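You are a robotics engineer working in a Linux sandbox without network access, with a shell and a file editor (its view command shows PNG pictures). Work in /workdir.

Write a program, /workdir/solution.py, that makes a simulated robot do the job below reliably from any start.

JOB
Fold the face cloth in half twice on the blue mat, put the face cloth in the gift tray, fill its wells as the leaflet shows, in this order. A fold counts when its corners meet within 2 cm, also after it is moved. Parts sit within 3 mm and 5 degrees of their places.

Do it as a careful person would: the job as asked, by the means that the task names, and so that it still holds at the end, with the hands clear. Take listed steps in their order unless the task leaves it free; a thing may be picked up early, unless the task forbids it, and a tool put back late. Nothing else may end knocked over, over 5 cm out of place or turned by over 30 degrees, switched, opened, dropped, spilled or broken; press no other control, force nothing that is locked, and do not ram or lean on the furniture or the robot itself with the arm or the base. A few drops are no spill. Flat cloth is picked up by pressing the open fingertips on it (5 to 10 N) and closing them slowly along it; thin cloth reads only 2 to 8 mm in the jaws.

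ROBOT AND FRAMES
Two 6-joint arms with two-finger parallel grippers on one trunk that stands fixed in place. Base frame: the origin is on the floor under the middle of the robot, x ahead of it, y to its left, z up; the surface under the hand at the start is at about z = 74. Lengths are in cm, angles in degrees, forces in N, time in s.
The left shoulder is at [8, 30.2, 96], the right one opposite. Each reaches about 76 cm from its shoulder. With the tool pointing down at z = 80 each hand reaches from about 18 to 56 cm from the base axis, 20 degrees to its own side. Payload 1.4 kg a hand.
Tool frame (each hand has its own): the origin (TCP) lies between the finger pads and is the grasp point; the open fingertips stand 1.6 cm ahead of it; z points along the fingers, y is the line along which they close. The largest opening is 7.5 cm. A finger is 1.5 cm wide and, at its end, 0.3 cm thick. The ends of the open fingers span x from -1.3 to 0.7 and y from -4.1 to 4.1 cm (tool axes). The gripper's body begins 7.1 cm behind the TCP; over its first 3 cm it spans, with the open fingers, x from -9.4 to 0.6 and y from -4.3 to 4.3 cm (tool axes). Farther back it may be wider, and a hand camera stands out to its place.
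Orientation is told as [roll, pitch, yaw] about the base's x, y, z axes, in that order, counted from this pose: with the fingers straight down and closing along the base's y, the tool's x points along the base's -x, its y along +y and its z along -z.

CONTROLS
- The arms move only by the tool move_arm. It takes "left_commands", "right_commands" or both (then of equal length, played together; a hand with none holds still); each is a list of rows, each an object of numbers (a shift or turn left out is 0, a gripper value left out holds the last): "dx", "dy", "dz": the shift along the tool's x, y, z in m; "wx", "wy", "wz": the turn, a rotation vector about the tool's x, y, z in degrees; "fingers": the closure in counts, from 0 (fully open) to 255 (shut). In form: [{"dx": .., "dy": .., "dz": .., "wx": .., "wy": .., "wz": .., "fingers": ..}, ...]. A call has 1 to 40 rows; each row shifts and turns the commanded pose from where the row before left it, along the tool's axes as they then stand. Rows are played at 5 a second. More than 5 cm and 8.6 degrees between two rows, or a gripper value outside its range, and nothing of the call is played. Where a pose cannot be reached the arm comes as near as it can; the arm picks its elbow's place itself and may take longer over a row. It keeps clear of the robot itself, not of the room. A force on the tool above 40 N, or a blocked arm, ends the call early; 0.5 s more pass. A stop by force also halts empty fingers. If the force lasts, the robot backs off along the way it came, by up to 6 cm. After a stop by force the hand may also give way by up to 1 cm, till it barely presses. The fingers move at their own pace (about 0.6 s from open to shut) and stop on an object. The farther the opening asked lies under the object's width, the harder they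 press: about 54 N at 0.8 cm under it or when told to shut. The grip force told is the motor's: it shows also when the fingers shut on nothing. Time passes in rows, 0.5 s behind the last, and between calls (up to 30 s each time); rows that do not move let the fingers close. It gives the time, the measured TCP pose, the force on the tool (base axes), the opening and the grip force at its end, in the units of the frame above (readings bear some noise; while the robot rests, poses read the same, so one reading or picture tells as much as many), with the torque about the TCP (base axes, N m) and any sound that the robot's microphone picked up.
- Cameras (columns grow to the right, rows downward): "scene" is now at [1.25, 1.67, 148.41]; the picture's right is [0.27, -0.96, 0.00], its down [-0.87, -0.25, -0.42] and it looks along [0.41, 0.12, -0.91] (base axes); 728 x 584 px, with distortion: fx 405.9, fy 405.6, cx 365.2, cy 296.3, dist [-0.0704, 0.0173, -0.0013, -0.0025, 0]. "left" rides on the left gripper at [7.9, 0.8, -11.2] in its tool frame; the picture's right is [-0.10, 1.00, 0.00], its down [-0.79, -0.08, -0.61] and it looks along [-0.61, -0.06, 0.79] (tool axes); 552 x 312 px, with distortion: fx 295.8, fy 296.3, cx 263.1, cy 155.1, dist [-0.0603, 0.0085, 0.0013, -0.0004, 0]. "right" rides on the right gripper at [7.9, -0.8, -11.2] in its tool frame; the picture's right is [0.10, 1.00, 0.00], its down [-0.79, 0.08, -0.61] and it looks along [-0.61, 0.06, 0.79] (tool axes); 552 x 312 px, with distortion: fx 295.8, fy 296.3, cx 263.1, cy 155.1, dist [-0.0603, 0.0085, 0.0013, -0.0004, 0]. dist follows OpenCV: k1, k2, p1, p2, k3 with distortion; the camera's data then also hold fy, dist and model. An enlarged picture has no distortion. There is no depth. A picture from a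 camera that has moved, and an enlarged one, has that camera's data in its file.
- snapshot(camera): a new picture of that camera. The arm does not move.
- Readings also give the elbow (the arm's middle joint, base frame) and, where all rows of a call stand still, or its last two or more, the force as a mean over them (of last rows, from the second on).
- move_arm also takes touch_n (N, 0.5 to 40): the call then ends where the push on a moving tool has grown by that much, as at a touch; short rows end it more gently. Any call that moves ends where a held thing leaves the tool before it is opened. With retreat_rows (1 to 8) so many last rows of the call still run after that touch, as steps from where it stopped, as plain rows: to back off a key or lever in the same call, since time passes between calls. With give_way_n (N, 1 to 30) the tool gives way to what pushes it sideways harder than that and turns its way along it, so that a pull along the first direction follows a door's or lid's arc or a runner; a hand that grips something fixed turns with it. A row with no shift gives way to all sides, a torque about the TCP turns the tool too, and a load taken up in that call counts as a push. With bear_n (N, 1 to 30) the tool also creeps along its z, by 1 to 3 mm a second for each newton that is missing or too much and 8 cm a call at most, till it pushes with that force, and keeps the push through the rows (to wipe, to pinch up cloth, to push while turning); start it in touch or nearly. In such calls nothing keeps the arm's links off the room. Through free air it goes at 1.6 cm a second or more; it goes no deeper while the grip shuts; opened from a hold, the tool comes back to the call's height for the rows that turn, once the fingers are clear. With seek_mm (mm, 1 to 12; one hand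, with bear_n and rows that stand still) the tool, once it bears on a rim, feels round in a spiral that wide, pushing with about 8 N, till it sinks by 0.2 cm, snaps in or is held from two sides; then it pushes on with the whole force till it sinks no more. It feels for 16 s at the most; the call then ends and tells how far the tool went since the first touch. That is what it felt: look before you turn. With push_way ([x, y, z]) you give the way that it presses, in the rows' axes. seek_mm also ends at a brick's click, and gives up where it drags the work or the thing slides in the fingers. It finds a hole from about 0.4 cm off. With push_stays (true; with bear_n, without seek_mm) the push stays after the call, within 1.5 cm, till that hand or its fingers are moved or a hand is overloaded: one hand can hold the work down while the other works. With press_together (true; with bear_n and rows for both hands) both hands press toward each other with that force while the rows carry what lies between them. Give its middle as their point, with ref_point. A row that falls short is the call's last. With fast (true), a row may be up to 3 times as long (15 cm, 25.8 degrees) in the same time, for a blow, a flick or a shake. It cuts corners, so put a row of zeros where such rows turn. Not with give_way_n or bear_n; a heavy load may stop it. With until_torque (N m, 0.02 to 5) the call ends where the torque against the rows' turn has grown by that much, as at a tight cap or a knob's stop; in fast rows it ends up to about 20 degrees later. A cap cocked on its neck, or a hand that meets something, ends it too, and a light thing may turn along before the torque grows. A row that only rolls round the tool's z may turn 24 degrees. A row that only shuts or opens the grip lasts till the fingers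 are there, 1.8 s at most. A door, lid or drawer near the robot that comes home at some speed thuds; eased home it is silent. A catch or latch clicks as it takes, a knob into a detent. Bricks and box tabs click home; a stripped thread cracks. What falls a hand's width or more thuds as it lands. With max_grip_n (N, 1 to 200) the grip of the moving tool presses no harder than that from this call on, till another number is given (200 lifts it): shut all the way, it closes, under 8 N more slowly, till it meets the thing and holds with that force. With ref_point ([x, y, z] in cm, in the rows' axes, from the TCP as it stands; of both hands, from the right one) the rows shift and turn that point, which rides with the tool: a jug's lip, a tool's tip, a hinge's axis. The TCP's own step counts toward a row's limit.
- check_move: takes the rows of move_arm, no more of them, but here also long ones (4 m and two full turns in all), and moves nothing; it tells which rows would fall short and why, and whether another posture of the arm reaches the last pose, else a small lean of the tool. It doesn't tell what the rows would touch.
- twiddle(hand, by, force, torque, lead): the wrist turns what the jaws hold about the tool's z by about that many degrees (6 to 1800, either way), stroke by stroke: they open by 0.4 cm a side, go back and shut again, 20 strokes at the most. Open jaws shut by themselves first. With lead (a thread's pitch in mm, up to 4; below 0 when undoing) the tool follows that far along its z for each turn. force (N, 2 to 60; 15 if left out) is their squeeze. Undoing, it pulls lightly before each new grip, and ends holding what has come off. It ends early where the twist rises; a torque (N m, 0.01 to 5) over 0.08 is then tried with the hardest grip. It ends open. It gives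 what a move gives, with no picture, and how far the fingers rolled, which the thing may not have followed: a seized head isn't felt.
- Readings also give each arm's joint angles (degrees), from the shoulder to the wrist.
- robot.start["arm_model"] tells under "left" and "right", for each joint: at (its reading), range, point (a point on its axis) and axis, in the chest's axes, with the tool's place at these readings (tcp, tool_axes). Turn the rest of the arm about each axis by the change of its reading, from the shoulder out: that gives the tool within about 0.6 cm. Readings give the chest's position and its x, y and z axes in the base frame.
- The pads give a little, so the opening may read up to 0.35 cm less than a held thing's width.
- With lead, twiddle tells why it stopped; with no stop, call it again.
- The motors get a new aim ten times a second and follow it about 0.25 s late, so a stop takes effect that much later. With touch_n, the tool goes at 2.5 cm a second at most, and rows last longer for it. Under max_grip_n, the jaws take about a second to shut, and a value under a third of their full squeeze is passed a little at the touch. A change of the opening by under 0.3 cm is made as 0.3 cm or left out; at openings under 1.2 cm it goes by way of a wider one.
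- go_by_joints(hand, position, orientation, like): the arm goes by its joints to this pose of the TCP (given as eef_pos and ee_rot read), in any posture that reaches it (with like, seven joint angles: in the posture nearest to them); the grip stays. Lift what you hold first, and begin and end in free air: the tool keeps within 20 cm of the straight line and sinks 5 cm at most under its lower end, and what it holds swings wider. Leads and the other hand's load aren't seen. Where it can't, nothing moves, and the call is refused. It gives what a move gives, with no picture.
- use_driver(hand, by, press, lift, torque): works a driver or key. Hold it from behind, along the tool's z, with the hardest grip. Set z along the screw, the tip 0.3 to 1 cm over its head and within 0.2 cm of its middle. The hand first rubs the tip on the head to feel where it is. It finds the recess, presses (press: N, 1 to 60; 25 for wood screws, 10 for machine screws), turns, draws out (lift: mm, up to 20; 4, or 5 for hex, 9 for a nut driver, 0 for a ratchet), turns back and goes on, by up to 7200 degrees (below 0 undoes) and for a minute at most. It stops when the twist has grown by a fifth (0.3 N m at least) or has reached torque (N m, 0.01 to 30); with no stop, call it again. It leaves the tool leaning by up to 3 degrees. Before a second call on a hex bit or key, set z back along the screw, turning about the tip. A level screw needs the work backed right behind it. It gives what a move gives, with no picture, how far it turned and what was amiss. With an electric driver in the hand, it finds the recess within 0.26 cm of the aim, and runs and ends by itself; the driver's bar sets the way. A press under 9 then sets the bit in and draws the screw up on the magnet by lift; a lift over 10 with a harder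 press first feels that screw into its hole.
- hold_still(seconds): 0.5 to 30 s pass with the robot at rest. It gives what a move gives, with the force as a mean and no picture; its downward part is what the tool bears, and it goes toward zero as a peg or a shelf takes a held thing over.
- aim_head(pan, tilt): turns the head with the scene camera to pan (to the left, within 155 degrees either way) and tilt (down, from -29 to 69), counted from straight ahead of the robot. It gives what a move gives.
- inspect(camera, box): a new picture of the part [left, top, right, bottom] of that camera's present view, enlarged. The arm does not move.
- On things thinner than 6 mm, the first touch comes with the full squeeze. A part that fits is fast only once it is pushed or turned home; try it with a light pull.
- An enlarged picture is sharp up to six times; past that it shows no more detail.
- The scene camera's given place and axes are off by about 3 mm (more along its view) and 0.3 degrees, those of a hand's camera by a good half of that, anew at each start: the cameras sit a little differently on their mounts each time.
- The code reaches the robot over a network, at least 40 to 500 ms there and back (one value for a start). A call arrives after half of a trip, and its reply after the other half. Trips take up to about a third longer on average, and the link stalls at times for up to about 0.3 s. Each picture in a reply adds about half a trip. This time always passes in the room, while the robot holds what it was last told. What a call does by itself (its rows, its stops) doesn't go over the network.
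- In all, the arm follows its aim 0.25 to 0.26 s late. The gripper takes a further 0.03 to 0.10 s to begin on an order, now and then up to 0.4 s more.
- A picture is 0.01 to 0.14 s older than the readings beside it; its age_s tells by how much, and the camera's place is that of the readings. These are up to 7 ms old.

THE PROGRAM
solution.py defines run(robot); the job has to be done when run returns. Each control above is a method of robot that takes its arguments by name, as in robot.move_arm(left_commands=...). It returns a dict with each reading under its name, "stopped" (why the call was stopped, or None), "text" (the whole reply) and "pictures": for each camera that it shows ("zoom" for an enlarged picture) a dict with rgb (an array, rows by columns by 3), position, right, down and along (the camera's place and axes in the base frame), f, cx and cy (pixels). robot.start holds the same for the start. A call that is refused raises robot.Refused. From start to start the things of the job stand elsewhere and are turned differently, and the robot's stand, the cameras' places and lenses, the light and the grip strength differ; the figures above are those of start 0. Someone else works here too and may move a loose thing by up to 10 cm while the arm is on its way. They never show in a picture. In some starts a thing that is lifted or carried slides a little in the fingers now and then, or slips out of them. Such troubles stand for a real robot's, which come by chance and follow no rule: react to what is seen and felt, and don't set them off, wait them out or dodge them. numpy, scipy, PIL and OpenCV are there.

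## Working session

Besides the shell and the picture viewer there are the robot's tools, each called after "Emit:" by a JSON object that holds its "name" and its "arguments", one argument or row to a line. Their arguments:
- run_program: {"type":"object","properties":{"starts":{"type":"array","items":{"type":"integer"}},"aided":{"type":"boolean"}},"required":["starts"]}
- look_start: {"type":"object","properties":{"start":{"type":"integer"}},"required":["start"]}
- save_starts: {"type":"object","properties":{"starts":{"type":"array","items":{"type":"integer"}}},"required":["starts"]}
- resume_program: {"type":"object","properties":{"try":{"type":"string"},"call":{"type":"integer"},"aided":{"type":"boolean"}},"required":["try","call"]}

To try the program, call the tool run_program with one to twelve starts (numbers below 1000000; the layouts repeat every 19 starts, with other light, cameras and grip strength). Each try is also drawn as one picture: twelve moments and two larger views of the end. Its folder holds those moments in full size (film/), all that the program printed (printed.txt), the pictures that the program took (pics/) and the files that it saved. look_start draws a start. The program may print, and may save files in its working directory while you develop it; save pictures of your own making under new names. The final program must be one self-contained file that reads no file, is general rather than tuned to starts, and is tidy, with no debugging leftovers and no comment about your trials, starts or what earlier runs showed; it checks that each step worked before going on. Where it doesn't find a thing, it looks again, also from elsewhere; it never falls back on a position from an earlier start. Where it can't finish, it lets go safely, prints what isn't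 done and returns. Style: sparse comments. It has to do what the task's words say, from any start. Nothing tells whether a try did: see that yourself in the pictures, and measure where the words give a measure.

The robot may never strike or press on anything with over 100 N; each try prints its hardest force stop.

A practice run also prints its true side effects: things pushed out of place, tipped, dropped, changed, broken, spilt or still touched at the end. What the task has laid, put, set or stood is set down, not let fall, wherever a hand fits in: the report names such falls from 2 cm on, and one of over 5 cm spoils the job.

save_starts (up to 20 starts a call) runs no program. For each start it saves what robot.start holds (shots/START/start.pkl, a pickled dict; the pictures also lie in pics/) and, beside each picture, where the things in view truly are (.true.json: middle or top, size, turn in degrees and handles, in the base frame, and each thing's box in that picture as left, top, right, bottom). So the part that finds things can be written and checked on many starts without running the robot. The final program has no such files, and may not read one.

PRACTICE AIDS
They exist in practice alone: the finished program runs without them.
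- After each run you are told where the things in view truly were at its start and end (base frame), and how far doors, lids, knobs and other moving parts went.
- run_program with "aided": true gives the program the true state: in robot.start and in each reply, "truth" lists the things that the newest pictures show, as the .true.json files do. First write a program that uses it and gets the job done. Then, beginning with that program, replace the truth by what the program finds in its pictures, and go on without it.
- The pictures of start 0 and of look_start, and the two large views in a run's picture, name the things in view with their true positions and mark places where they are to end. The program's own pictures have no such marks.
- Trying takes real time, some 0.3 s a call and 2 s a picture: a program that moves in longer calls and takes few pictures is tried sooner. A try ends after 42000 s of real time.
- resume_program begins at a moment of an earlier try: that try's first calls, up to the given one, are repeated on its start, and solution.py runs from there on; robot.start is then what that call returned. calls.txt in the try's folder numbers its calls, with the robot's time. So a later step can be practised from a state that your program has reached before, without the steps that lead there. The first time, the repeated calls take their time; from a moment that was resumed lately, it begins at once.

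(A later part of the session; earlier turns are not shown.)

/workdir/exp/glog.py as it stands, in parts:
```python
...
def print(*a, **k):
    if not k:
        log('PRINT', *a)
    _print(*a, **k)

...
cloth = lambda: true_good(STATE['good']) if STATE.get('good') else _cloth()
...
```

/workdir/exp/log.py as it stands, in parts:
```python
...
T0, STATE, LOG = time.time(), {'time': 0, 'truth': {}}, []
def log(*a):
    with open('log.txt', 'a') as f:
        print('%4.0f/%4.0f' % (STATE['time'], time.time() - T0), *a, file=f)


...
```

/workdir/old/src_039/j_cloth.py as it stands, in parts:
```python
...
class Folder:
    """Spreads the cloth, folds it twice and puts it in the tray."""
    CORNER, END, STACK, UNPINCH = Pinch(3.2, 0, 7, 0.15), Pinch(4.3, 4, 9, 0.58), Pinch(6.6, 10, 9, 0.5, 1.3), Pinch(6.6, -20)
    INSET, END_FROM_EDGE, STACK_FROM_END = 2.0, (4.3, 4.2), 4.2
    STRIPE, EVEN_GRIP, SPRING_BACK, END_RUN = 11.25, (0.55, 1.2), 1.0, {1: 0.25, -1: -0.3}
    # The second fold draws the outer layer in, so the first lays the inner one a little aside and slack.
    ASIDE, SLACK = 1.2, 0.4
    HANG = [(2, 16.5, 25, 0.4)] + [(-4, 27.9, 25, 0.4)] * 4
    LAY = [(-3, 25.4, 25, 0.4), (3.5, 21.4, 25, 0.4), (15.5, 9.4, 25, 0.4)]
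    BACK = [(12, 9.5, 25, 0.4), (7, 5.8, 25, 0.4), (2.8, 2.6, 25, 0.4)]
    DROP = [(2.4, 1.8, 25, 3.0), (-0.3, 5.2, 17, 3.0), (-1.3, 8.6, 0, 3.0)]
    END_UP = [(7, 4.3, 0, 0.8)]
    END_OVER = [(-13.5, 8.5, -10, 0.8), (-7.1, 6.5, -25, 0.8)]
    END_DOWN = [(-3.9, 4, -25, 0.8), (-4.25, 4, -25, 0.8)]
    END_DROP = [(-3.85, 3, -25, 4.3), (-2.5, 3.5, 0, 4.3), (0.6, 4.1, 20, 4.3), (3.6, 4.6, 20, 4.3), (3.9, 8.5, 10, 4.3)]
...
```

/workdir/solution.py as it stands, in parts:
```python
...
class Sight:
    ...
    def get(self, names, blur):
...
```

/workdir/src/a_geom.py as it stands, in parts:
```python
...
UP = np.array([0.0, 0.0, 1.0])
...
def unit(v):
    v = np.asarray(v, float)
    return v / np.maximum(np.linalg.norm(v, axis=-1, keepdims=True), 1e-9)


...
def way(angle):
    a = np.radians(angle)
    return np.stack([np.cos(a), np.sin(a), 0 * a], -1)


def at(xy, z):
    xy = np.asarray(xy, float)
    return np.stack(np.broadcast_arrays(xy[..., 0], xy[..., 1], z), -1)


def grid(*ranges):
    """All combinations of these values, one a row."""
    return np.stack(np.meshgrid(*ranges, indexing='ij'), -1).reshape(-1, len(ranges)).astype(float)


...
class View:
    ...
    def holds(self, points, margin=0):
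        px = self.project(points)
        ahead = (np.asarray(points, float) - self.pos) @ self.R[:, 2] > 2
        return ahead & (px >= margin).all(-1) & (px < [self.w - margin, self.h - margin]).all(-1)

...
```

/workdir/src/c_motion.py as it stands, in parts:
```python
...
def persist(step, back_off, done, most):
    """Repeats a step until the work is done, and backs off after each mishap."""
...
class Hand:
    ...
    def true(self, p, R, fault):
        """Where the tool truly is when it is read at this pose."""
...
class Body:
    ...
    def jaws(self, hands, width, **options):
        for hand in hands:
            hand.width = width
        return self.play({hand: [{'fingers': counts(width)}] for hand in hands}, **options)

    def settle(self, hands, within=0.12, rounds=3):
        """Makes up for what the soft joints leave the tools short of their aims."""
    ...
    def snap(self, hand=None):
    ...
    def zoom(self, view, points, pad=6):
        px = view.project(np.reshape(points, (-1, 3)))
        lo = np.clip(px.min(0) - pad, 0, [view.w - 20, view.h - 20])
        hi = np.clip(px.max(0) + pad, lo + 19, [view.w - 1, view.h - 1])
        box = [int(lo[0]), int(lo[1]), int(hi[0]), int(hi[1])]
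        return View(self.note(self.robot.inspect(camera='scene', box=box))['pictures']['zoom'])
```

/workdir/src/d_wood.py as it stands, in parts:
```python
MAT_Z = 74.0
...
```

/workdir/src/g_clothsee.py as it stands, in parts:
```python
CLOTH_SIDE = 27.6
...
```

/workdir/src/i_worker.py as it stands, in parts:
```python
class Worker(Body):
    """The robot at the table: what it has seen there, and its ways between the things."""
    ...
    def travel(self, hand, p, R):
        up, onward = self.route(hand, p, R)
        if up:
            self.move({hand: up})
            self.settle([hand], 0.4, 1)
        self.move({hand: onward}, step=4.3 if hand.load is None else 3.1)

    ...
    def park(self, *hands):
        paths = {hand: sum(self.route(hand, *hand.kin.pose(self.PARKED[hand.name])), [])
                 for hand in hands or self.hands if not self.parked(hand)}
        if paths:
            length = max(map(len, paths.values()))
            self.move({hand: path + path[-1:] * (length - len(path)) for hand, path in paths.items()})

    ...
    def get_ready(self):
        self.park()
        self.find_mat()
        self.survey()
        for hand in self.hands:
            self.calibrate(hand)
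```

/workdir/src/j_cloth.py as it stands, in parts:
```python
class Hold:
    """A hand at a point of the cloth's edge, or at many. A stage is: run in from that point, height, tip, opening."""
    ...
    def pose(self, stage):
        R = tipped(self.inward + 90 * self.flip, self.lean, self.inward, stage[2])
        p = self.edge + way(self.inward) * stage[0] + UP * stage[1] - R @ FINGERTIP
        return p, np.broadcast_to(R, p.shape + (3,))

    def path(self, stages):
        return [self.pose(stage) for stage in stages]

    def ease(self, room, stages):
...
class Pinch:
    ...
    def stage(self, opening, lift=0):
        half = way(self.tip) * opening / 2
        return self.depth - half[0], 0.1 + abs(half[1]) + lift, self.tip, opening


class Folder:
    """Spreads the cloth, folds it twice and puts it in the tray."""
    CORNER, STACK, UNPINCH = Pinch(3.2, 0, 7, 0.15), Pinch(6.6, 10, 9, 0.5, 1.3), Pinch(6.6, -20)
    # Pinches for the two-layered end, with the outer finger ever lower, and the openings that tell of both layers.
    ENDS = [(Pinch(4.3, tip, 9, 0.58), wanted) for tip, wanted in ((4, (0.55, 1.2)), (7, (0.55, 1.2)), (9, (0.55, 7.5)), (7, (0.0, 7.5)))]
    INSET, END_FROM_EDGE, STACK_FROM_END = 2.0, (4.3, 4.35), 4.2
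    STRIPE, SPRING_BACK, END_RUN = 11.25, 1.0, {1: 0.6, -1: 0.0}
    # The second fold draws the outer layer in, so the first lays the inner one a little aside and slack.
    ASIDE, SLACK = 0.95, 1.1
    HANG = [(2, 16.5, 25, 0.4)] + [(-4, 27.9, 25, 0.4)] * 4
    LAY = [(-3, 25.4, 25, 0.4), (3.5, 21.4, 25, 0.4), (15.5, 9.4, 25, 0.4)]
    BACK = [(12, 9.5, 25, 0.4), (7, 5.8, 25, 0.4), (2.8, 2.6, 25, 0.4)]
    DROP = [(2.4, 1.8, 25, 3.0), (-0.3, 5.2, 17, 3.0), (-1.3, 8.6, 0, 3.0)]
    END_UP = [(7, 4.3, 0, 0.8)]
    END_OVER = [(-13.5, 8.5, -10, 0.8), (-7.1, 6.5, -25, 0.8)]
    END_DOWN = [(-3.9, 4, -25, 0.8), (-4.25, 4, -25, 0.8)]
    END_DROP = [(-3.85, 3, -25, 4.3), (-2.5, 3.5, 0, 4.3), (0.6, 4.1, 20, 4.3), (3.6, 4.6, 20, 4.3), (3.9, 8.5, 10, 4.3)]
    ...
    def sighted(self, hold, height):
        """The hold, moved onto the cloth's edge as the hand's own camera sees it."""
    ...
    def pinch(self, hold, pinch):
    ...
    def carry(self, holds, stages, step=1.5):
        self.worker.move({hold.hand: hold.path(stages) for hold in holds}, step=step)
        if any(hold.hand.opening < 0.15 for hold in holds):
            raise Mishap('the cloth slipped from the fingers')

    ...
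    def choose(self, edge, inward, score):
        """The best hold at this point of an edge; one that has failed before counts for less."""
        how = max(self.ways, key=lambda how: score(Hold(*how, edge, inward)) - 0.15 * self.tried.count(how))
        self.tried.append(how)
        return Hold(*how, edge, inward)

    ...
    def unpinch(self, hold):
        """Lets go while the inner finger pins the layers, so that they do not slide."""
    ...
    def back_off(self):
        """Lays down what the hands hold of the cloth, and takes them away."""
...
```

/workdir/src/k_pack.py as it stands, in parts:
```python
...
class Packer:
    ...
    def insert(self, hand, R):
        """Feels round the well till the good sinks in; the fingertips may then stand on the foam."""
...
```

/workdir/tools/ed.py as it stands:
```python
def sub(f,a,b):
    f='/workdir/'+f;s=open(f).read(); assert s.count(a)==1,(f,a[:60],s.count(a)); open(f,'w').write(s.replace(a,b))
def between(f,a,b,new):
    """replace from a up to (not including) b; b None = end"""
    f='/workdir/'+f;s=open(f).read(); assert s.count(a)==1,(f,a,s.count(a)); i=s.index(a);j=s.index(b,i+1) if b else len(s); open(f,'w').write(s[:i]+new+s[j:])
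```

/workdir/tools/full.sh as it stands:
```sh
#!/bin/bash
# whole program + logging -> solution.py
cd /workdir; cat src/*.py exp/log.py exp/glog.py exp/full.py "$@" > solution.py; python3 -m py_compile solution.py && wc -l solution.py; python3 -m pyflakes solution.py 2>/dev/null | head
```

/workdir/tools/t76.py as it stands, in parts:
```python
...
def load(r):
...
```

View /workdir/pics/a.png

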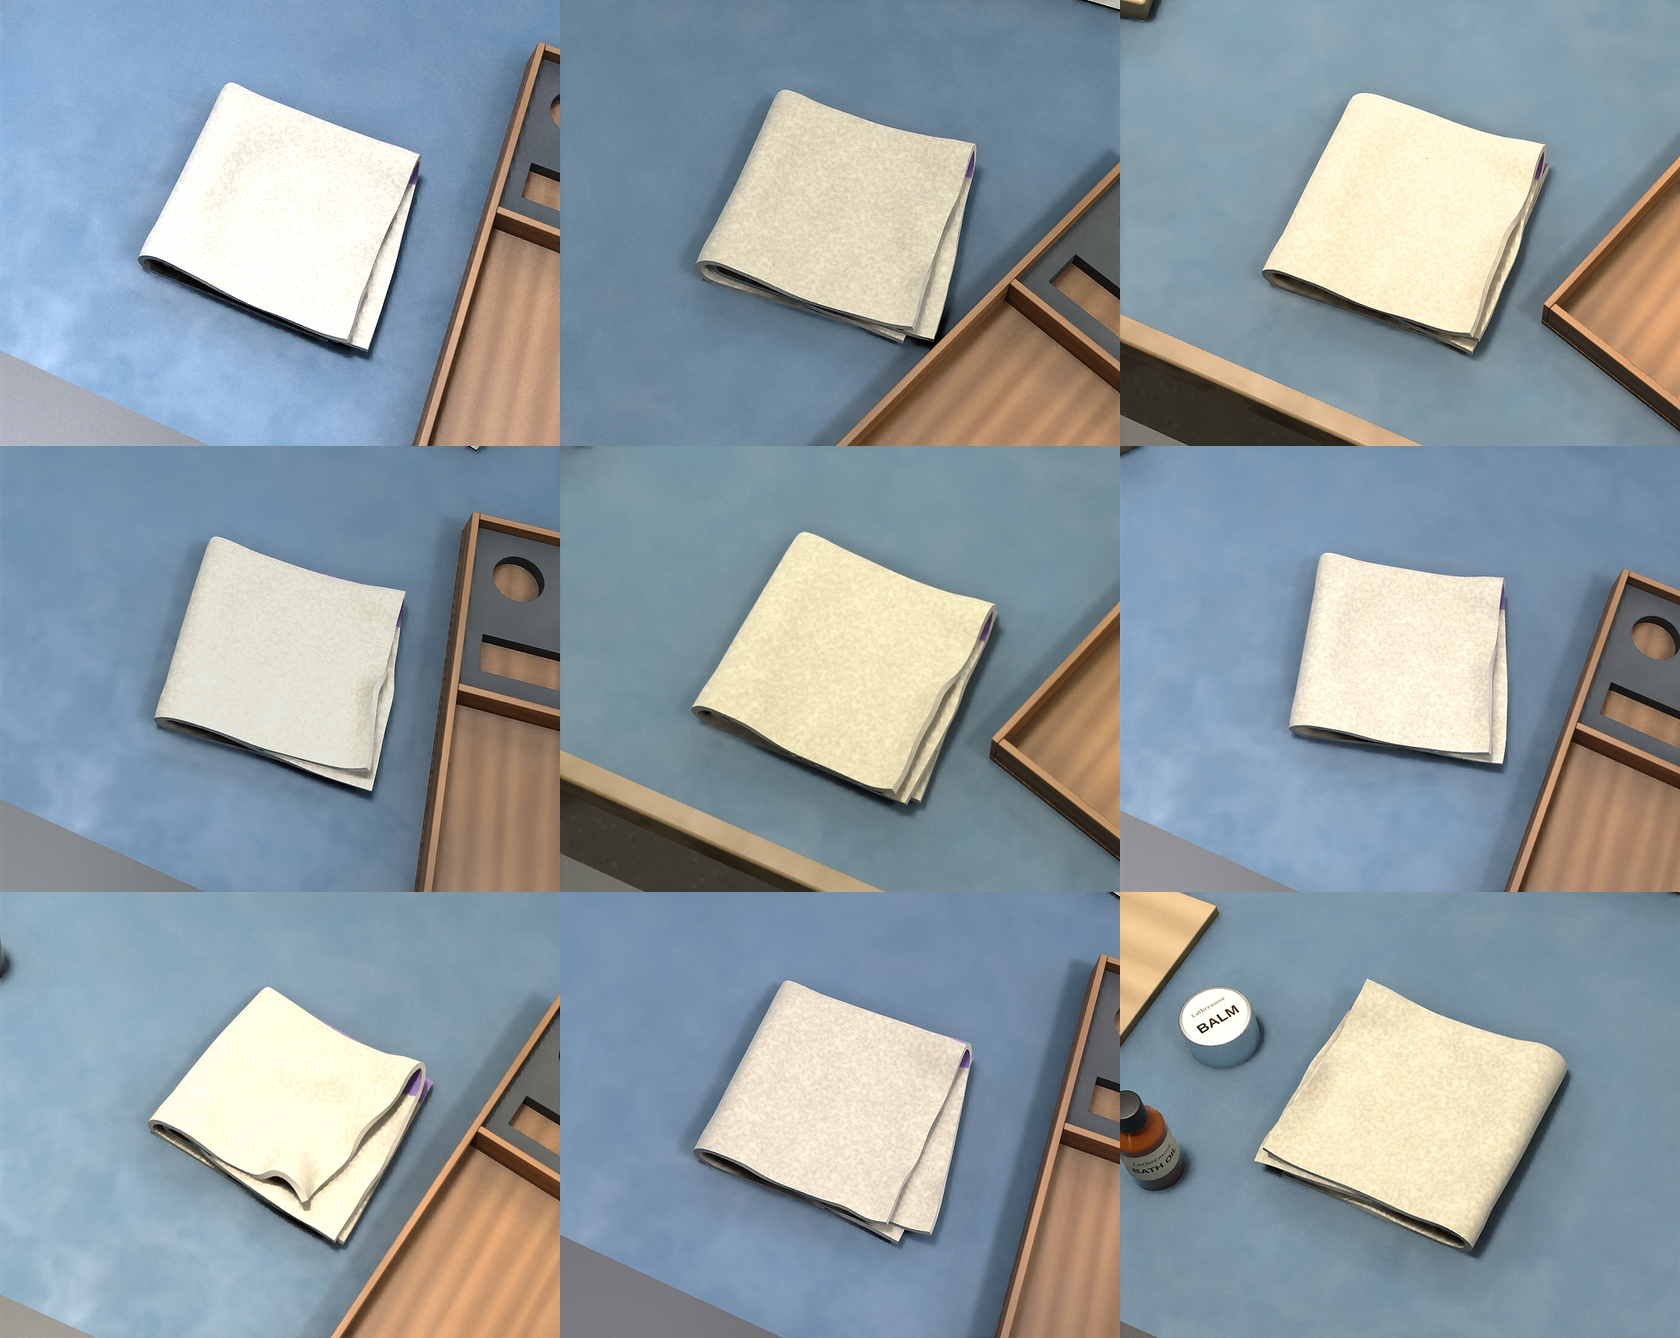

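```bash
cd /workdir && grep -h "== \|layout" data/r040_311/log.txt | cut -c1-60; sed -n '/== fold_twice/,/== to_tray/p' data/r040_311/log.txt | cut -c1-200 | sed 's/\[\[.*//' | head -70; python3 tools/t71.py data/r040_311 data/r040_321; cat tools/t112.py | head -40
```

```text
   0/   0 layout 7
  68/ 229 == ready (3, array([ 0.3,  0.6,  0.3,  1.6, -0.9, 
 171/ 868 == fold_once [[27.8,27.8,74.3],[27.7,0.3,74.4],[28
 217/1157 == fold_twice [[27.4,-0.7,76.7],[27.8,0.4,74.3],[2
 272/1601 == to_tray [[21.5,-21.0,76.6],[21.7,-20.6,74.8],[2
 272/1622 == end tin [39.7 32.8 75.4] t0 y-127.0 fizzer [46.
 217/1157 == fold_twice 
 217/1160     wood Tray [ 36.6 -15.7   0.3] 0.95
 217/1163     wood Board [36.  49.8 85.6] 0.89
 217/1176 > quad
 217/1189 < quad 
 226/1196    1r  r[ 25.8 -43.7  98.1] e[2 0 1] Fz1 o7.50 
 230/1209    18r  r[30.9  2.5 80.5] e[-2  0  2] Fz1 o7.50 
 230/1209 > unmoved
 230/1212 < unmoved True
 230/1212 > tray_moved
 230/1216     wood Tray [ 36.9 -15.9   0.5] 0.18
 230/1225     wood Tray [ 46.5 -28.7 -46.2] 0.00
 230/1225 < tray_moved False
 230/1227     sighted right 1.20 [28.5  2.5 74. ] 2 lean 0
 230/1227 > pinch
 235/1230    1r  r[29.9  2.5 77.9] e[-1  1  3] Fz0 o7.50 
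 236/1234    1r  r[29.9  2.4 77.6] e[0 0 0] Fz1 o7.50 
 238/1254    7r bear_n  r[29.9  2.4 76.7] e[0 0 0] Fz2 o7.50 
 240/1280    7r bear_n  r[29.9  2.2 75.9] e[0 0 0] Fz11 o7.50 
 244/1321    10r max_grip_n bear_n  r[33.3  2.3 76.3] e[0 0 0] Fz12 o1.23 
 245/1335    1r  r[33.3  2.3 77. ] e[ 0  0 -8] Fz-0 o1.20 
 245/1335 < pinch True
 248/1383    12r  r[39.5  2.5 89.3] e[ -4  -3 -14] Fz-2 o1.20 
 249/1398    1r  r[39.8  2.8 90.7] e[-1  1  0] Fz-1 o1.20 
 253/1444    15r  r[ 35.9 -18.8  90.6] e[-1  0 -1] Fz0 o1.18 
 253/1444 > tray_moved
 253/1448     wood Tray [ 36.5 -15.6  -0.2] 0.78
 253/1448 < tray_moved False
 256/1483    10r  r[ 30.8 -18.8  80.4] e[ 2  0 -1] Fz2 o1.18 
 256/1483 > tray_moved
 256/1488     wood Tray [ 36.6 -15.7   0.3] 0.81
 256/1488 < tray_moved False
 259/1520    7r  r[ 30.7 -18.5  78.9] e[14  3  0] Fz1 o1.15 
 260/1536    1r  r[ 29.5 -18.8  79. ] e[2 0 0] Fz-0 o1.15 
 261/1550    1r  r[ 29.3 -18.9  78.4] e[ 0 -1  1] Fz2 o1.15 
 264/1572    7r  r[ 26.6 -19.   79.1] e[-7 -2  2] Fz-1 o5.38 
 265/1583    5r  r[ 26.9 -18.9  85.1] e[-4 -1  0] Fz-2 o5.38 
 265/1583 > back_off
 266/1586    1r  r[ 26.9 -18.9  85.2] e[0 0 1] Fz-1 o3.98 
 268/1589    1r  r[ 26.9 -18.9  86. ] e[0 0 0] Fz-1 o3.98 
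 272/1599    18r  r[ 25.6 -43.7  98.1] e[0 0 1] Fz-2 o3.98 
 272/1601 == to_tray 
# data/r040_311 side 1 [1 2 3 0]
 1r r (-1.6 44.1 24.1) o7.50 1(0.0 0.0 0.3) 2(0.0 0.7 0.8) 3(-0.1 2.4 1.6) 0(-0.4 1.1 2.7) t77.3
18r r (3.1 -2.1 6.5) o7.50 1(0.0 0.0 0.3) 2(0.0 0.7 0.8) 3(-0.1 2.4 1.6) 0(-0.4 1.1 2.7) t77.3
          sighted right 1.20 [28.5  2.5 74. ] 2 lean 0
 1r r (2.1 -2.1 3.9) o7.50 1(0.0 0.0 0.3) 2(0.0 0.7 0.8) 3(-0.1 2.4 1.6) 0(-0.4 1.1 2.7) t77.3
 1r r (2.1 -2.0 3.6) o7.50 1(0.0 0.0 0.3) 2(0.0 0.7 0.8) 3(-0.1 2.4 1.6) 0(-0.4 1.1 2.7) t77.3
 7r r (2.1 -2.0 2.7) o7.50 1(0.0 0.0 0.3) 2(0.0 0.7 0.8) 3(-0.1 2.4 1.6) 0(-0.4 1.0 2.8) t77.4
 7r r (2.1 -1.8 1.9) o7.50 1(0.0 0.1 0.3) 2(0.0 0.6 0.8) 3(0.0 2.3 1.6) 0(-0.1 1.0 2.9) t77.1
10r r (5.5 -1.9 2.3) o1.23 1(4.9 -0.5 1.7) 2(-0.1 0.9 2.0) 3(-1.1 2.1 2.8) 0(-1.1 1.2 3.9) t79.0
 1r r (5.5 -1.9 3.0) o1.20 1(4.8 -0.4 2.3) 2(0.0 0.8 2.5) 3(-1.1 2.0 3.3) 0(-1.0 1.2 4.5) t79.5
12r r (11.7 -2.2 15.3) o1.20 1(11.0 -0.9 14.4) 2(0.0 0.9 14.6) 3(-1.3 2.1 15.2) 0(-1.4 1.3 16.4) t91.6
 1r r (12.0 -2.5 16.7) o1.20 1(11.5 -1.1 15.8) 2(0.0 0.9 16.0) 3(-1.3 2.1 16.5) 0(-1.4 1.3 17.7) t93.0
15r r (8.3 19.1 16.6) o1.18 1(7.8 20.3 16.0) 2(-0.1 0.8 16.1) 3(-1.4 2.0 16.7) 0(-1.5 1.2 17.9) t93.1
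10r r (3.2 19.2 6.4) o1.18 1(2.8 20.6 5.7) 2(-0.1 0.8 5.9) 3(-1.4 2.0 6.5) 0(-1.5 1.2 7.6) t82.9
 7r r (3.1 18.9 4.9) o1.15 1(2.2 20.2 4.7) 2(0.1 0.8 4.9) 3(-0.5 2.0 6.2) 0(0.1 1.1 7.1) t81.5
 1r r (1.9 19.2 5.0) o1.15 1(1.0 20.4 4.7) 2(0.1 0.9 5.0) 3(-0.4 2.0 6.3) 0(0.3 1.2 7.2) t81.5
 1r r (1.7 19.3 4.4) o1.15 1(0.8 20.5 4.2) 2(0.1 0.9 4.4) 3(-0.5 2.0 5.7) 0(0.2 1.2 6.6) t81.0
 7r r (-1.0 19.4 5.1) o5.38 1(-5.8 21.1 1.3) 2(-0.1 0.0 1.9) 3(2.1 1.5 5.5) 0(2.5 0.3 6.3) t80.3
 5r r (-0.7 19.3 11.1) o5.38 1(-5.9 21.1 0.8) 2(-0.1 0.0 1.3) 3(-0.1 1.8 1.9) 0(-0.2 0.4 2.6) t77.8
 1r r (-0.7 19.3 11.2) o3.98 1(-5.9 21.1 0.8) 2(-0.1 0.0 1.3) 3(-0.1 1.8 1.9) 0(-0.2 0.4 2.6) t77.8
 1r r (-0.7 19.3 12.0) o3.98 1(-5.9 21.1 0.8) 2(-0.1 0.0 1.3) 3(-0.1 1.8 1.9) 0(-0.2 0.4 2.6) t77.8
18r r (-1.8 44.1 24.1) o3.98 1(-5.9 21.1 0.8) 2(-0.1 0.0 1.3) 3(-0.1 1.8 1.9) 0(-0.2 0.4 2.6) t77.8
# data/r040_321 side 1 [1 2 3 0]
 1r l (-41.0 -48.3 25.3) o7.44 1(0.0 0.0 0.3) 2(-0.3 0.8 1.0) 3(0.2 1.4 1.8) 0(-0.4 0.1 2.3) t77.6
33r l (2.6 -4.0 6.3) o7.44 1(0.0 0.0 0.3) 2(-0.3 0.8 1.0) 3(0.2 1.4 1.8) 0(-0.4 0.1 2.3) t77.6
          sighted left 1.15 [33.  14.6 74. ] 4 lean 30
 1r l (1.5 -4.0 3.6) o7.44 1(0.0 0.0 0.3) 2(-0.3 0.8 1.0) 3(0.2 1.4 1.8) 0(-0.4 0.1 2.3) t77.6
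 1r l (1.5 -4.1 3.2) o7.44 1(0.0 0.0 0.3) 2(-0.3 0.8 1.0) 3(0.2 1.4 1.8) 0(-0.4 0.1 2.3) t77.6
 1r l (1.7 -4.0 3.3) o7.44 1(0.0 0.0 0.3) 2(-0.3 0.8 1.0) 3(0.2 1.4 1.8) 0(-0.4 0.1 2.3) t77.6
 7r l (1.8 -3.9 2.4) o7.44 1(0.1 0.0 0.3) 2(-0.3 0.9 1.0) 3(0.1 1.4 1.7) 0(-0.4 0.1 2.3) t77.5
 7r l (1.7 -3.8 2.1) o7.44 1(0.1 0.0 0.3) 2(-0.3 0.9 1.0) 3(0.2 1.5 1.8) 0(-0.3 0.2 2.3) t77.4
10r l (5.8 -3.3 2.3) o1.21 1(4.5 -0.4 0.3) 2(0.1 0.8 1.0) 3(0.3 2.2 2.1) 0(0.9 1.2 2.9) t79.0
 1r l (5.4 -3.6 3.2) o1.18 1(4.0 -1.1 1.0) 2(0.1 0.9 1.7) 3(0.4 2.3 2.8) 0(1.0 1.3 3.6) t79.6
12r l (10.8 -5.0 15.1) o1.18 1(9.5 -2.3 12.5) 2(-0.0 0.9 13.2) 3(0.2 2.4 14.1) 0(0.8 1.5 15.1) t91.5
 1r l (11.4 -4.6 16.3) o1.15 1(10.1 -1.9 13.7) 2(-0.0 0.8 14.4) 3(0.2 2.4 15.3) 0(0.7 1.4 16.3) t92.3
15r l (-0.6 17.7 16.3) o1.15 1(-2.5 19.2 13.4) 2(-0.3 0.9 14.2) 3(-0.4 2.6 15.0) 0(0.2 1.7 16.1) t92.1
10r l (-5.3 16.4 6.0) o1.15 1(-6.9 17.7 3.1) 2(-0.3 0.9 3.8) 3(-0.4 2.6 4.7) 0(0.2 1.7 5.8) t81.7
 7r l (-6.0 16.4 4.5) o1.08 1(-9.1 17.4 2.3) 2(0.3 1.1 3.3) 3(0.5 2.6 4.4) 0(1.8 2.1 5.1) t81.9
 1r l (-7.2 16.3 4.7) o1.08 1(-10.3 17.3 2.7) 2(0.4 1.1 3.7) 3(0.6 2.6 4.8) 0(1.9 2.1 5.4) t82.1
 1r l (-7.4 16.3 4.0) o1.08 1(-10.6 17.2 2.1) 2(0.4 1.0 3.1) 3(0.6 2.5 4.3) 0(1.9 2.1 4.8) t81.6
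 7r l (-9.7 15.7 4.7) o5.39 1(-15.0 17.6 0.8) 2(1.3 1.7 1.1) 3(1.3 2.5 1.6) 0(1.0 1.2 2.3) t78.3
 5r l (-9.7 15.7 10.7) o5.39 1(-15.0 17.6 0.8) 2(1.3 1.7 1.1) 3(1.2 2.5 1.6) 0(0.9 1.1 2.3) t78.3
 1r l (-9.7 15.7 10.8) o3.97 1(-15.0 17.6 0.8) 2(1.3 1.7 1.1) 3(1.2 2.5 1.6) 0(0.9 1.1 2.3) t78.3
 1r l (-9.7 15.8 12.0) o3.97 1(-15.0 17.6 0.8) 2(1.3 1.7 1.1) 3(1.2 2.5 1.6) 0(0.9 1.1 2.3) t78.3
39r l (-40.9 -48.6 25.3) o3.97 1(-15.0 17.6 0.8) 2(1.3 1.7 1.1) 3(1.2 2.5 1.6) 0(0.9 1.1 2.3) t78.3
"""transfer: shifts against how it was held"""
import sys;sys.path.insert(0,'/workdir/tools')
from t76 import *
import subprocess
g=lambda l:np.array(re.findall(r'\((\S+) (\S+) (\S+)\)',l),float)
for r in sorted(sum((glob.glob('/workdir/data/r%s_*'%n) for n in sys.argv[1:]),[])):
    try: o,m,t=load(r)
    except Exception: continue
    T=subprocess.run(['python3','tools/t71.py',r[9:]],capture_output=True,text=True).stdout.strip().split('\n')
    side=T[0].split()[3];L=[l for l in T[1:] if re.match(r' ?\d+r',l)];op=[float(re.search(r' o(\S+)',l)[1]) for l in L]
    p=[n for n,l in enumerate(L) if l.startswith('10r') and op[n]<2 and op[n-1]>6][-1]
    raw=open(r+'/log.txt').read();raw=raw[raw.index('== fold_twice'):raw.index('== to_tray')];s=re.findall(r'sighted (\w+) (\S+) .* lean (\S+)',raw)[-1]
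    a,b,c=g(L[p-1]),g(L[p]),g(L[p+2]);k=[n for n in range(p,len(L)) if op[n]>4][0]
    print(r[-7:],side.rjust(2),s[0][0],s[2].rjust(3),'hand a %.1f b %.1f z %.1f o%.2f'%(*(a[0,:2]-a[1,:2]),a[0,2],op[p+1]),'c1 %.1f %.1f'%tuple(b[1,:2]-a[1,:2]),'up',(c[2:,:2]-a[2:,:2]).ravel().round(1),'zrel %.1f'%g(L[k])[0,2],'d',(t-m)[1:].ravel().round(1))
```

```bash
cd /workdir && python3 - <<'Q'
import sys;sys.path.insert(0,'tools')
from ed import sub
sub('src/j_cloth.py',"{1: 0.6, -1: 0.0}","{1: 0.15, -1: -0.3}")
sub('src/j_cloth.py',"ASIDE, SLACK = 0.95, 1.1","ASIDE, SLACK = 1.2, 0.4")
Q
sed -n 1,256p src/i_worker.py; grep -n "def tipped" -A8 src/*.py; grep -n "def grip_axes" -A8 src/*.py; python3 - <<'Q'
import pickle
d=pickle.load(open('/workdir/shots/0/start.pkl','rb'));import json,glob
for t in json.load(open(glob.glob('/workdir/shots/0/pics/*scene.true.json')[0])):
    if 'cloth' in str(t): print(t)
Q
```

```text
class Worker(Body):
    """The robot at the table: what it has seen there, and its ways between the things."""
    PARKED = {'left': (116, 33, 99, 0, 0, 0), 'right': (-35, 24, 98, 0, 0, 0)}
    GAZES = ((24, 58), (50, 62), (-8, 62))

    def __init__(self, robot):
        super().__init__(robot)
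        self.room = Room()
        self.gaze = self.view = self.mat = self.mat_front = self.mat_area = self.back = None
        self.tray = self.board = self.ground = None
        self.goods, self.found, self.packed, self.cloth_packed = make_goods(), {}, [], False
        self.doubts, self.trail = [], 52

    def raised(self, hand, pose, z):
        """That pose, lifted to at least z and drawn in as far as the arm needs for it."""
        polar = hand.kin.polar(*pose)
        if polar[2] >= z:
            return pose
        x = grid(np.arange(0, 12, 1.5), np.arange(0, 31, 10))
        x = x[np.argsort(x[:, 0] + x[:, 1] / 5)]
        polar[2] = z
        p, R = hand.kin.pose(polar - x[:, :1] * [0, 1, 0, 0, 0, 0] - x[:, 1:] * [0, 0, 0, 0, 0, 1])
        best = np.minimum(hand.margin(p, R), 2.5).argmax()
        return p[best], R[best]

    def route(self, hand, p, R):
        """The way up, and the way round and down to this pose, as low as it can be."""
        hand.resync()
        load, enough, bulges = (None, 1.5, (0,)) if hand.load is None else (hand.load.points, 1.1, (0, 5, -5, 10, -10, 15, -15))
        for z, bulge in product(np.arange(MAT_Z + 3, MAT_Z + 27, 1.5 if load is None else 0.8), bulges):
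            start, goal = self.raised(hand, hand.aim, z), self.raised(hand, (p, R), z)
            poses = hand.kin.arc(start, goal, 48, bulge)
            if bulge and hand.margin(*poses)[4:-4].min() < 3:
                continue
            gaps = self.room.clearance(hand, *poses, hand.opening, (), load)
            if gaps.min() > enough or gaps.min() > min(gaps[0], gaps[-1]) - 0.2 and z > MAT_Z + 12:
                break
        else:
            bulge = 0
        count = 1 + int(max(dist(start[0], goal[0]) / 6 + abs(bulge) / 2, np.linalg.norm(to_rotvec(start[1].T @ goal[1])) / 22,
                            abs(hand.kin.polar(*start)[3] - hand.kin.polar(*goal)[3]) / 22))
        onward = list(zip(*hand.kin.arc(start, goal, count, bulge))) + [(p, R)] * int(goal[0][2] > p[2] + 0.01)
        return [start] * (start is not hand.aim), onward

    def travel(self, hand, p, R):
        up, onward = self.route(hand, p, R)
        if up:
            self.move({hand: up})
            self.settle([hand], 0.4, 1)
        self.move({hand: onward}, step=4.3 if hand.load is None else 3.1)

    def parked(self, hand):
        return dist(hand.p, hand.kin.pose(self.PARKED[hand.name])[0]) < 3

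    def park(self, *hands):
        paths = {hand: sum(self.route(hand, *hand.kin.pose(self.PARKED[hand.name])), [])
                 for hand in hands or self.hands if not self.parked(hand)}
        if paths:
            length = max(map(len, paths.values()))
            self.move({hand: path + path[-1:] * (length - len(path)) for hand, path in paths.items()})

    def turn_head(self, gaze):
        if gaze != self.gaze:
            self.robot.aim_head(pan=gaze[0], tilt=gaze[1])
            self.gaze, self.view = gaze, self.snap()

    def find_mat(self):
        self.turn_head(self.GAZES[0])
        self.mat = mat_colour(self.view, cover(self.view, [at(rectangle((18, 35), (42, 20)), MAT_Z)]))
        blue = colour_shares(self.view, self.mat)['mat']
        strip = grid(np.arange(20.5, 40, 0.25), np.arange(-5, 45, 1.0), [MAT_Z]).reshape(-1, 50, 3)
        rows = sample(blue, self.view.project(strip)).mean(1)
        self.mat_front = strip[np.argmax(rows > 0.6 * rows.max()), 0, 0]
        patches = ndi.label(ndi.binary_opening(blue > 0.5, iterations=2))[0]
        largest = patches == 1 + np.bincount(patches.ravel(), minlength=2)[1:].argmax()
        self.mat_area = outline_round(self.view.on_level(np.argwhere(largest)[::7, ::-1], MAT_Z))

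    def spot_wooden(self, kind, known, hiding=()):
        """The tray or the board, where it was known to be or elsewhere in view; None if it is not made out."""
        for thing, enough in [(copy.copy(known), 0.6)] * (known is not None) + [(None, 0.5)]:
            if thing is None:
                view = self.snap()
                thing = search_wooden(view, kind, self.robot_in(view) | cover(view, hiding), known)
            view = self.zoom(self.view, thing.box(), 10)
            hidden = self.robot_in(view) | cover(view, list(hiding) + (self.contents(thing) if kind is Tray else []))
            if fit_wooden(view, thing, (10, 6, 4, 3, 2), hidden) > enough:
                return thing

    def find_wooden(self, kind, known):
        for gaze in self.GAZES:
            self.turn_head(gaze)
            thing = self.spot_wooden(kind, known)
            if thing:
                break
        self.turn_head(self.GAZES[0])
        if not thing:
            raise Mishap('the %s is not to be seen' % kind.__name__.lower())
        return thing

    def find_tray(self):
        self.note_tray(self.find_wooden(Tray, self.tray))

    def tray_moved(self, hiding=()):
        """Looks, as far as the arms and these solids let it be seen, whether the tray is still in its place."""
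        tray = self.spot_wooden(Tray, self.tray, hiding)
        if tray and dist(tray.box(), self.tray.box()).max() > 0.7:
            self.hold_still(2)
            self.note_tray(self.spot_wooden(Tray, tray, hiding) or tray)
            return True
        return False

    def note_tray(self, tray):
        self.tray = tray
        self.room.put('tray', tray.solids())
        self.room.put('cloth', self.cloth_solid(tray))
        for good in self.packed:
            self.place(seated(good, tray))
        self.back = max(59.0, tray.box()[:, 0].max() + 2)
        self.room.put('leaflet', [at(rectangle((15, 45), (self.back + 15 + step / 3, 10)), MAT_Z + step + 6) for step in range(0, 25, 6)])

    def cloth_solid(self, tray):
        return [tray.world(grid((-14.7, 1.7), (-8.2, 8.2), (0.5, 4.0)))] * self.cloth_packed

    def contents(self, tray):
        return self.cloth_solid(tray) + [seated(good, tray).solid() for good in self.packed]

    def place(self, found):
        self.found[found.good.name] = found
        self.room.put(found.good.name, [found.solid()])

    def lose(self, good, near):
        """Forgets where a good is; the search for it begins near there."""
        self.found.pop(good.name, None)
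        self.room.put(good.name, [])
        self.trail = near[1]

    def doubt(self, found):
        self.doubts.append(found)
        self.lose(found.good, found.p)

    def others(self, good):
        return [found.solid() for found in self.found.values() if found.good is not good]

    def sight(self, view, near, hiding=(), floor=0.0):
        return Sight(view, self.mat, near, self.robot_in(view) | cover(view, hiding), floor)

    def follow_goods(self):
        """Fits the loose goods anew where they were, and forgets those that have gone."""
        known = [found for found in self.found.values() if found.good not in self.packed]
        if known:
            points = np.vstack([found.solid() for found in known])
            sight = self.sight(self.zoom(self.view, points, 12), points.mean(0))
        for before in known:
            found = refit(sight, before, self.ground, (0.3, 0.3, 3, 3, 3), (0.2, 0.15, 0.1, 0.08, 0.08))
            self.place(found)
            if found.score < max(0.7, 0.8 * before.score):
                self.lose(found.good, found.p)

    def search(self, goods, area, hiding=()):
        """The likeliest poses of these goods in that part of the table."""
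        view = self.zoom(self.view, [at(area, MAT_Z), at(area, MAT_Z + 6)])
        sight = self.sight(view, at(area.mean(0), MAT_Z), self.others(None) + list(hiding))
        return [found for found in (seek_good(sight, good, self.ground, area) for good in goods) if found]

    def seek_goods(self):
        """Searches the mat, part by part, and then the tray for the goods whose places are not known."""
        def lost():
            return [good for good in self.goods if good.name not in self.found]
        strips = [(self.trail, 0.0)] + [(y, 0.1) for y in (52, 14, -22) if abs(y - self.trail) > 8]
        parts = [(rectangle((23, 26), (37, y)), [self.tray.box()], odds) for y, odds in strips] + [(self.tray.box()[:4, :2], [], 0.2)]
        options = []
        for gaze, (area, hiding, odds) in product(self.GAZES, parts):
            if not lost():
                break
            self.turn_head(gaze)
            for found in self.search(lost(), area, hiding):
                doubts = sum(doubt.good is found.good and dist(doubt.p, found.p) < 2.5 for doubt in self.doubts)
                options.append((found.score - odds - 0.12 * doubts, found))
            enough = 1.03 if hiding else 0.8 if gaze != self.GAZES[-1] else 0.62
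            for worth, found in sorted(options, key=lambda option: -option[0]):
                if worth > enough and found.good in lost():
                    self.place(found)
        self.turn_head(self.GAZES[0])

    def close_look(self, found):
        """The good's pose from an enlarged picture, whichever way up it lies."""
        sight, good = self.sight(self.zoom(self.view, found.solid(), 12), found.p), found.good
        other = seek_good(sight, good, self.ground, circle(4, found.p[:2])) or found
        options = [found, other] + [other.flipped()] * (turns_left(other.R) == 1)
        fits = [refit(sight, one, self.ground, (0.2, 0.2, 3, 6, 6), FINE) for one in options]
        best, lead = max(fits, key=lambda fit: fit.score), 0.1 if turns_left(found.R) else 0.04
        best = best if best.score > fits[0].score + lead else fits[0]
        self.place(best.flipped() if sight.reads_upside_down(best) else best)
        return self.found[good.name]

    def survey(self):
        self.find_tray()
        self.board = self.find_wooden(Board, self.board)
        self.room.put('board', [self.board.box()])
        self.ground = Ground(self.board, self.tray, self.cloth_packed)
        self.follow_goods()
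        self.seek_goods()

    def fingers_in(self, view, hand):
        return cover(view, [solid @ hand.R.T + hand.p for solid in finger_solids(hand.opening)], 4)

    def robot_in(self, view):
        """A mask of the arms and their stand in a picture of the scene camera."""
        cube, solids = grid((-1, 1), (-1, 1), (-1, 1)), [STAND]
        for hand in self.hands:
            joints = hand.kin.chain(hand.p, hand.R)[1][1:5]
            solids += [np.vstack([a + 4.5 * cube, b + 4.5 * cube]) for a, b in zip(joints, joints[1:])]
            parts = finger_solids(hand.opening) + [CAMERA + 2 * cube, hand.kin.wrist + UP * 3 + 4.5 * cube]
            parts += [] if hand.load is None else [hand.load.points]
            solids += [part @ hand.R.T + hand.p for part in parts]
        return cover(view, solids, 2)

    def view_tray(self, hand):
        """Looks at the tray with the wrist turned three ways, and more if a look fails."""
        x = grid(np.arange(-180, 180, 15), np.arange(-10, 41, 10), (-20, 0, 20), (22, 26, 30, 34), (2, 8))
        R = grip_axes(*x[:, :3].T)
        gaze = R @ unit([-0.55, 0, 0.84])
        p = self.tray.world(x[:, 4:] * [1, 0, 0]) - gaze * x[:, 3:4] - R @ CAMERA
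        fit = np.nonzero((p[:, 2] > MAT_Z + 9) & (self.room.ease(hand, p, R, 7.5) > 1.9))[0]
        roll = hand.kin.chain(p[fit], R[fit])[0][:, 5]
        cost = x[fit, 3] / 8 + 3 * gaze[fit, 2] + abs(x[fit, 2]) / 60 - x[fit, 4] / 12
        for tried, wanted in enumerate((-70, 0, 70, 35, -35)):
            if len(hand.looks) >= 3 or tried - len(hand.looks) > 1 or not len(fit):
                break
            best = fit[np.argmin(cost + abs(roll - wanted) / 20)]
            self.travel(hand, p[best], R[best])
            view = self.snap(hand)
            placed = place_camera(view, self.tray, self.fingers_in(view, hand), (6.0, 2.0) if len(hand.looks) < 2 else (2.0, 0.7))
            if placed:
                hand.learn(view.shifted(placed[0]), placed[1])
        self.park(hand)

    def calibrate(self, hand):
        """Learns an arm's errors; looks taken while the tray was moved are thrown away."""
        for _ in range(3):
            before = self.tray.box()
            self.view_tray(hand)
            self.find_tray()
            if dist(before, self.tray.box()).max() < 0.4 and len(hand.looks) > 1:
                return
            hand.forget()
        raise Mishap('the %s camera does not make out the tray' % hand.name)

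    def get_ready(self):
        self.park()
        self.find_mat()
        self.survey()
        for hand in self.hands:
            self.calibrate(hand)
src/b_kin.py:84:def tipped(yaw, lean, toward, tip):
src/b_kin.py-85-    """As grip_axes, with the fingers swung by tip toward that heading."""
src/b_kin.py-86-    return turn(way(toward - 90), tip) @ grip_axes(yaw, lean)
src/b_kin.py:79:def grip_axes(yaw, lean=0.0, tip=0.0):
src/b_kin.py-80-    """Fingers down, turned by yaw; lean swings them along the pads, tip across them."""
src/b_kin.py-81-    return turn(UP, yaw) @ turn([0, -1, 0], lean) @ turn([1, 0, 0], tip) @ DOWN_POSE
src/b_kin.py-82-
src/b_kin.py-83-
src/b_kin.py-84-def tipped(yaw, lean, toward, tip):
src/b_kin.py-85-    """As grip_axes, with the fingers swung by tip toward that heading."""
src/b_kin.py-86-    return turn(way(toward - 90), tip) @ grip_axes(yaw, lean)
```

```bash
cd /workdir && cat > exp/e20.py <<'Q'


_end_carry = Folder.let_go


def let_go(self, holds, stages):
    if stages is self.END_DROP:
        w, h = self.worker, holds[0]
        c = h.edge - way(h.inward) * 9 + way(self.ahead) * 3 + UP * 3
        w.zoom(w.view, c + grid((-4.5, 4.5), (-4.5, 4.5), [0]), 0)
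        w.zoom(w.view, c + grid((-10, 10), (-10, 10), [0]), 0)
        w.snap(h.hand)
        log('## prerelease', cloth())
    return _end_carry(self, holds, stages)


Folder.let_go = let_go
_laid = Folder.laid_corners


def laid_corners(self, origin, ahead):
    out = _laid(self, origin, ahead)
    if out is not None:
        w = self.worker
        w.zoom(w.view, at(out.mean(0) + (way(ahead) * 7 + way(ahead + 90) * 6 * self.side)[:2], MAT_Z) + grid((-4.5, 4.5), (-4.5, 4.5), [0]), 0)
        log('## laidzoom', cloth())
    return out


Folder.laid_corners = laid_corners


def offsets(f, order):
    c = np.array(STATE['truth']['face cloth']['own_corners'])[order]
    return ((c - c[0])[1:, :2] @ np.array([way(f.ahead), -f.side * way(f.ahead + 90)])[:, :2].T).ravel()


def cycle(f, order, where, run_, yaw, dlean, tip):
    w = f.worker
    quad = f.quad(4, CLOTH_SIDE / 2)
    w.zoom(w.view, at(quad[0 if f.side > 0 else 3], MAT_Z + 1.5) + grid((-4, 4), (-4, 4), [0]), 0)
    before = offsets(f, order)
    open_end, spine = quad[([0, 3] if where == 'near' else [1, 2])[::f.side]]
    toward = f.side * (1 if where == 'near' else -1)
    inward = f.ahead + (0 if where == 'near' else 180)
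    edge = open_end + unit(spine - open_end) * run_
    ups = [(8.5, 4.5, 10 if tip < 0 else 25, 1.2), (11.3, 9, tip, 1.2), (12, 15.2, tip, 1.2)]
    downs = [(13, 14.7, tip, 1.2), (13, 9.2, tip, 1.2), (10.5, 6.5, tip, 1.2), (8.4, 4.5, tip, 1.2)]
    drop = [(6.8, 2.6, 12 if tip > 0 else tip, 1.2)] + Folder.STACK_DROP[1:]
    f.tried = []
    hold = f.choose(edge, inward + toward * yaw, lambda h: min(1.2, h.ease(f.room, f.STACK.stages + ups + drop)[0]) - abs(h.lean) / 30)
    if hold.ease(f.room, f.STACK.stages + ups + drop)[0] < 0:
        log('## skip')
        return
    w.jaws([hold.hand], 7.5)
    w.travel(hold.hand, *hold.pose(f.STACK.stage(7.5, 4)))
    hold = f.sighted(hold, f.STACK.height)
    f.pinch(hold, f.STACK)
    opening = hold.hand.opening
    f.carry([hold], ups)
    w.settle([hold.hand], 0.3, 1)
    there = Hold(hold.hand, hold.flip, hold.lean + dlean * hold.flip * toward, hold.edge[:2], hold.inward)
    f.carry([there], downs)
    f.STACK_DROP = drop
    f.unpinch(there)
    w.park(hold.hand)
    w.snap()
    f.quad(4, CLOTH_SIDE / 2) if STATE.get('last') else None
    log('## cycle', where, run_, yaw, dlean, tip, hold.hand.name, hold.lean * hold.flip * toward, '%.2f' % opening, *('%.2f' % x for x in np.r_[before, offsets(f, order)]))


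def _run(robot):
    w = Worker(robot)
    f = Folder(w)
    w.get_ready()
    persist(f.step, f.back_off, lambda: f.done == 1, 4)
    c = np.array(STATE['truth']['face cloth']['own_corners'])
    b = c[:, :2] @ (-f.side * way(f.ahead + 90))[:2]
    order = np.lexsort((c[:, 2], b < b.mean()))[[0, 1, 3, 2]]
    persist(f.step, f.back_off, lambda: f.done == 2, 5)
    rng = np.random.default_rng(int(1000 * abs(w.tray.pose[0])))
    for k in range(5):
        v = ('far', 4.2, 0, 0, 25) if k == 4 else ('near', (4.2, 4.2, 7.0)[rng.integers(3)], (-20, 0, 20)[rng.integers(3)], (-12, 0, 12)[rng.integers(3)], (25, -20)[rng.integers(2)])
        try:
            cycle(f, order, *v)
        except Mishap as m:
            log('## mishap', m)
            f.back_off()
Q
tools/full.sh exp/e20.py; cat tools/dry1.txt; cat tools/dry.py | head -60
```

```text
2596 solution.py
Folder.STACK.least=0;Folder.ENDS=[(Pinch(4.3,4,9,0),(0,7))]
Worker.tray_moved=lambda s,h=():False
Folder.unmoved=lambda s:True
w.snap=lambda h=None:asview(w.d['scene'],View)
L=[]
def lc(s,o,a):
    L[:]=[o+way(a+90*k)[:2]*14 for k in (-1,1)];return np.array(L)
Folder.laid_corners=lc
it=iter([np.array([1.,2.]),np.array([0.,0.]),np.array([1.,1.])])
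Folder.corner_leads=lambda s,c:next(it)
f.fold_once();_print('fold1',w.robot.calls,w.robot.rows,f.side,f.ahead,L)
o=way(f.ahead)[:2]
Folder.quad=lambda s,n,l:np.array([L[0],L[0]+15*o,L[1]+15*o,L[1]])
it2=iter([np.array([.5,.5]),np.array([.6,.5])]*19)
_es=Folder.edge_seen
def es(s,*a):
    _es(s,*a);return next(it2)
Folder.edge_seen=es
f.fold_twice();_print('fold2',w.robot.calls,w.robot.rows)
m=np.mean(L,0);a,b=(L[0],m) if f.side>0 else (m,L[1])
Folder.quad=lambda s,n,l:np.array([a,a+15*o,b+15*o,b])
Folder.check_in_tray=lambda s:None
f.to_tray();_print('tray',w.robot.calls,w.robot.rows)
"""dry run of solution.py's experiment functions on the fake robot: dry.py 'code using w, f'"""
import sys,os; sys.path.insert(0,'/workdir/tools')
exec(open('/workdir/tools/fake.py').read())
w=worker(int(sys.argv[2]) if len(sys.argv)>2 else 0)
os.makedirs('/tmp/dry',exist_ok=True); os.chdir('/tmp/dry'); open('log.txt','w')
_mv=Robot.move_arm
def mv(s,**k):
    o=_mv(s,**k); o.update(left_force=[0,0,0],right_force=[0,0,0],text='',time=0); return o
Robot.move_arm=mv
load('z_run'); src=open('/workdir/solution.py').read()
exec(src[src.index('import pickle, time, traceback'):])
remember(dict(truth=w.d['truth'])); f=Folder(w)
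exec(sys.argv[1]); _print(open('log.txt').read()[-1500:])
```

```bash
cd /workdir && python3 tools/dry.py "
Folder.STACK.least=0
Worker.tray_moved=lambda s,h=():False
w.snap=lambda h=None:asview(w.d['scene'],View)
Folder.edge_seen=lambda s,*a:np.array([.5,.5])
Folder.quad=lambda s,n,l:np.array([[28,3],[43,3],[43,17],[28,17.]])
for v in (('near',4.2,20,12,-20),('near',7,-20,-12,25),('far',4.2,0,0,25)): cycle(f,[0,1,2,3],*v)
_print([l for l in open('log.txt') if '##' in l])
" 1 2>&1 | cut -c1-250 | tail -12
```

```text
   0/   2    10r max_grip_n bear_n  l[37.8  7.7 77. ] e[0 0 0] Fz0 o0.40 
   0/   2    1r  l[37.8  7.7 78.5] e[0 0 0] Fz0 o0.40 
   0/   2 < pinch True
   0/   2    12r  l[32.1  7.7 90.6] e[0 0 0] Fz0 o0.40 
   0/   2    10r  l[35.7  7.7 79.9] e[0 0 0] Fz0 o0.40 
   0/   2    7r  l[36.9  7.7 78.3] e[0 0 0] Fz0 o0.40 
   0/   2    1r  l[36.9  7.7 77.6] e[0 0 0] Fz0 o0.40 
   0/   2    7r  l[38.9  7.7 78.4] e[0 0 0] Fz0 o5.40 
   0/   2    5r  l[38.9  7.7 84.5] e[0 0 0] Fz0 o5.40 
   0/   2    36r  l[-8.5 59.7 99. ] e[0 0 0] Fz0 o5.40 
   0/   2 ## cycle far 4.2 0 0 25 left -15 0.40 -6.50 7.60 -1.40 21.80 6.80 0.20 -6.50 7.60 -1.40 21.80 6.80 0.20
```

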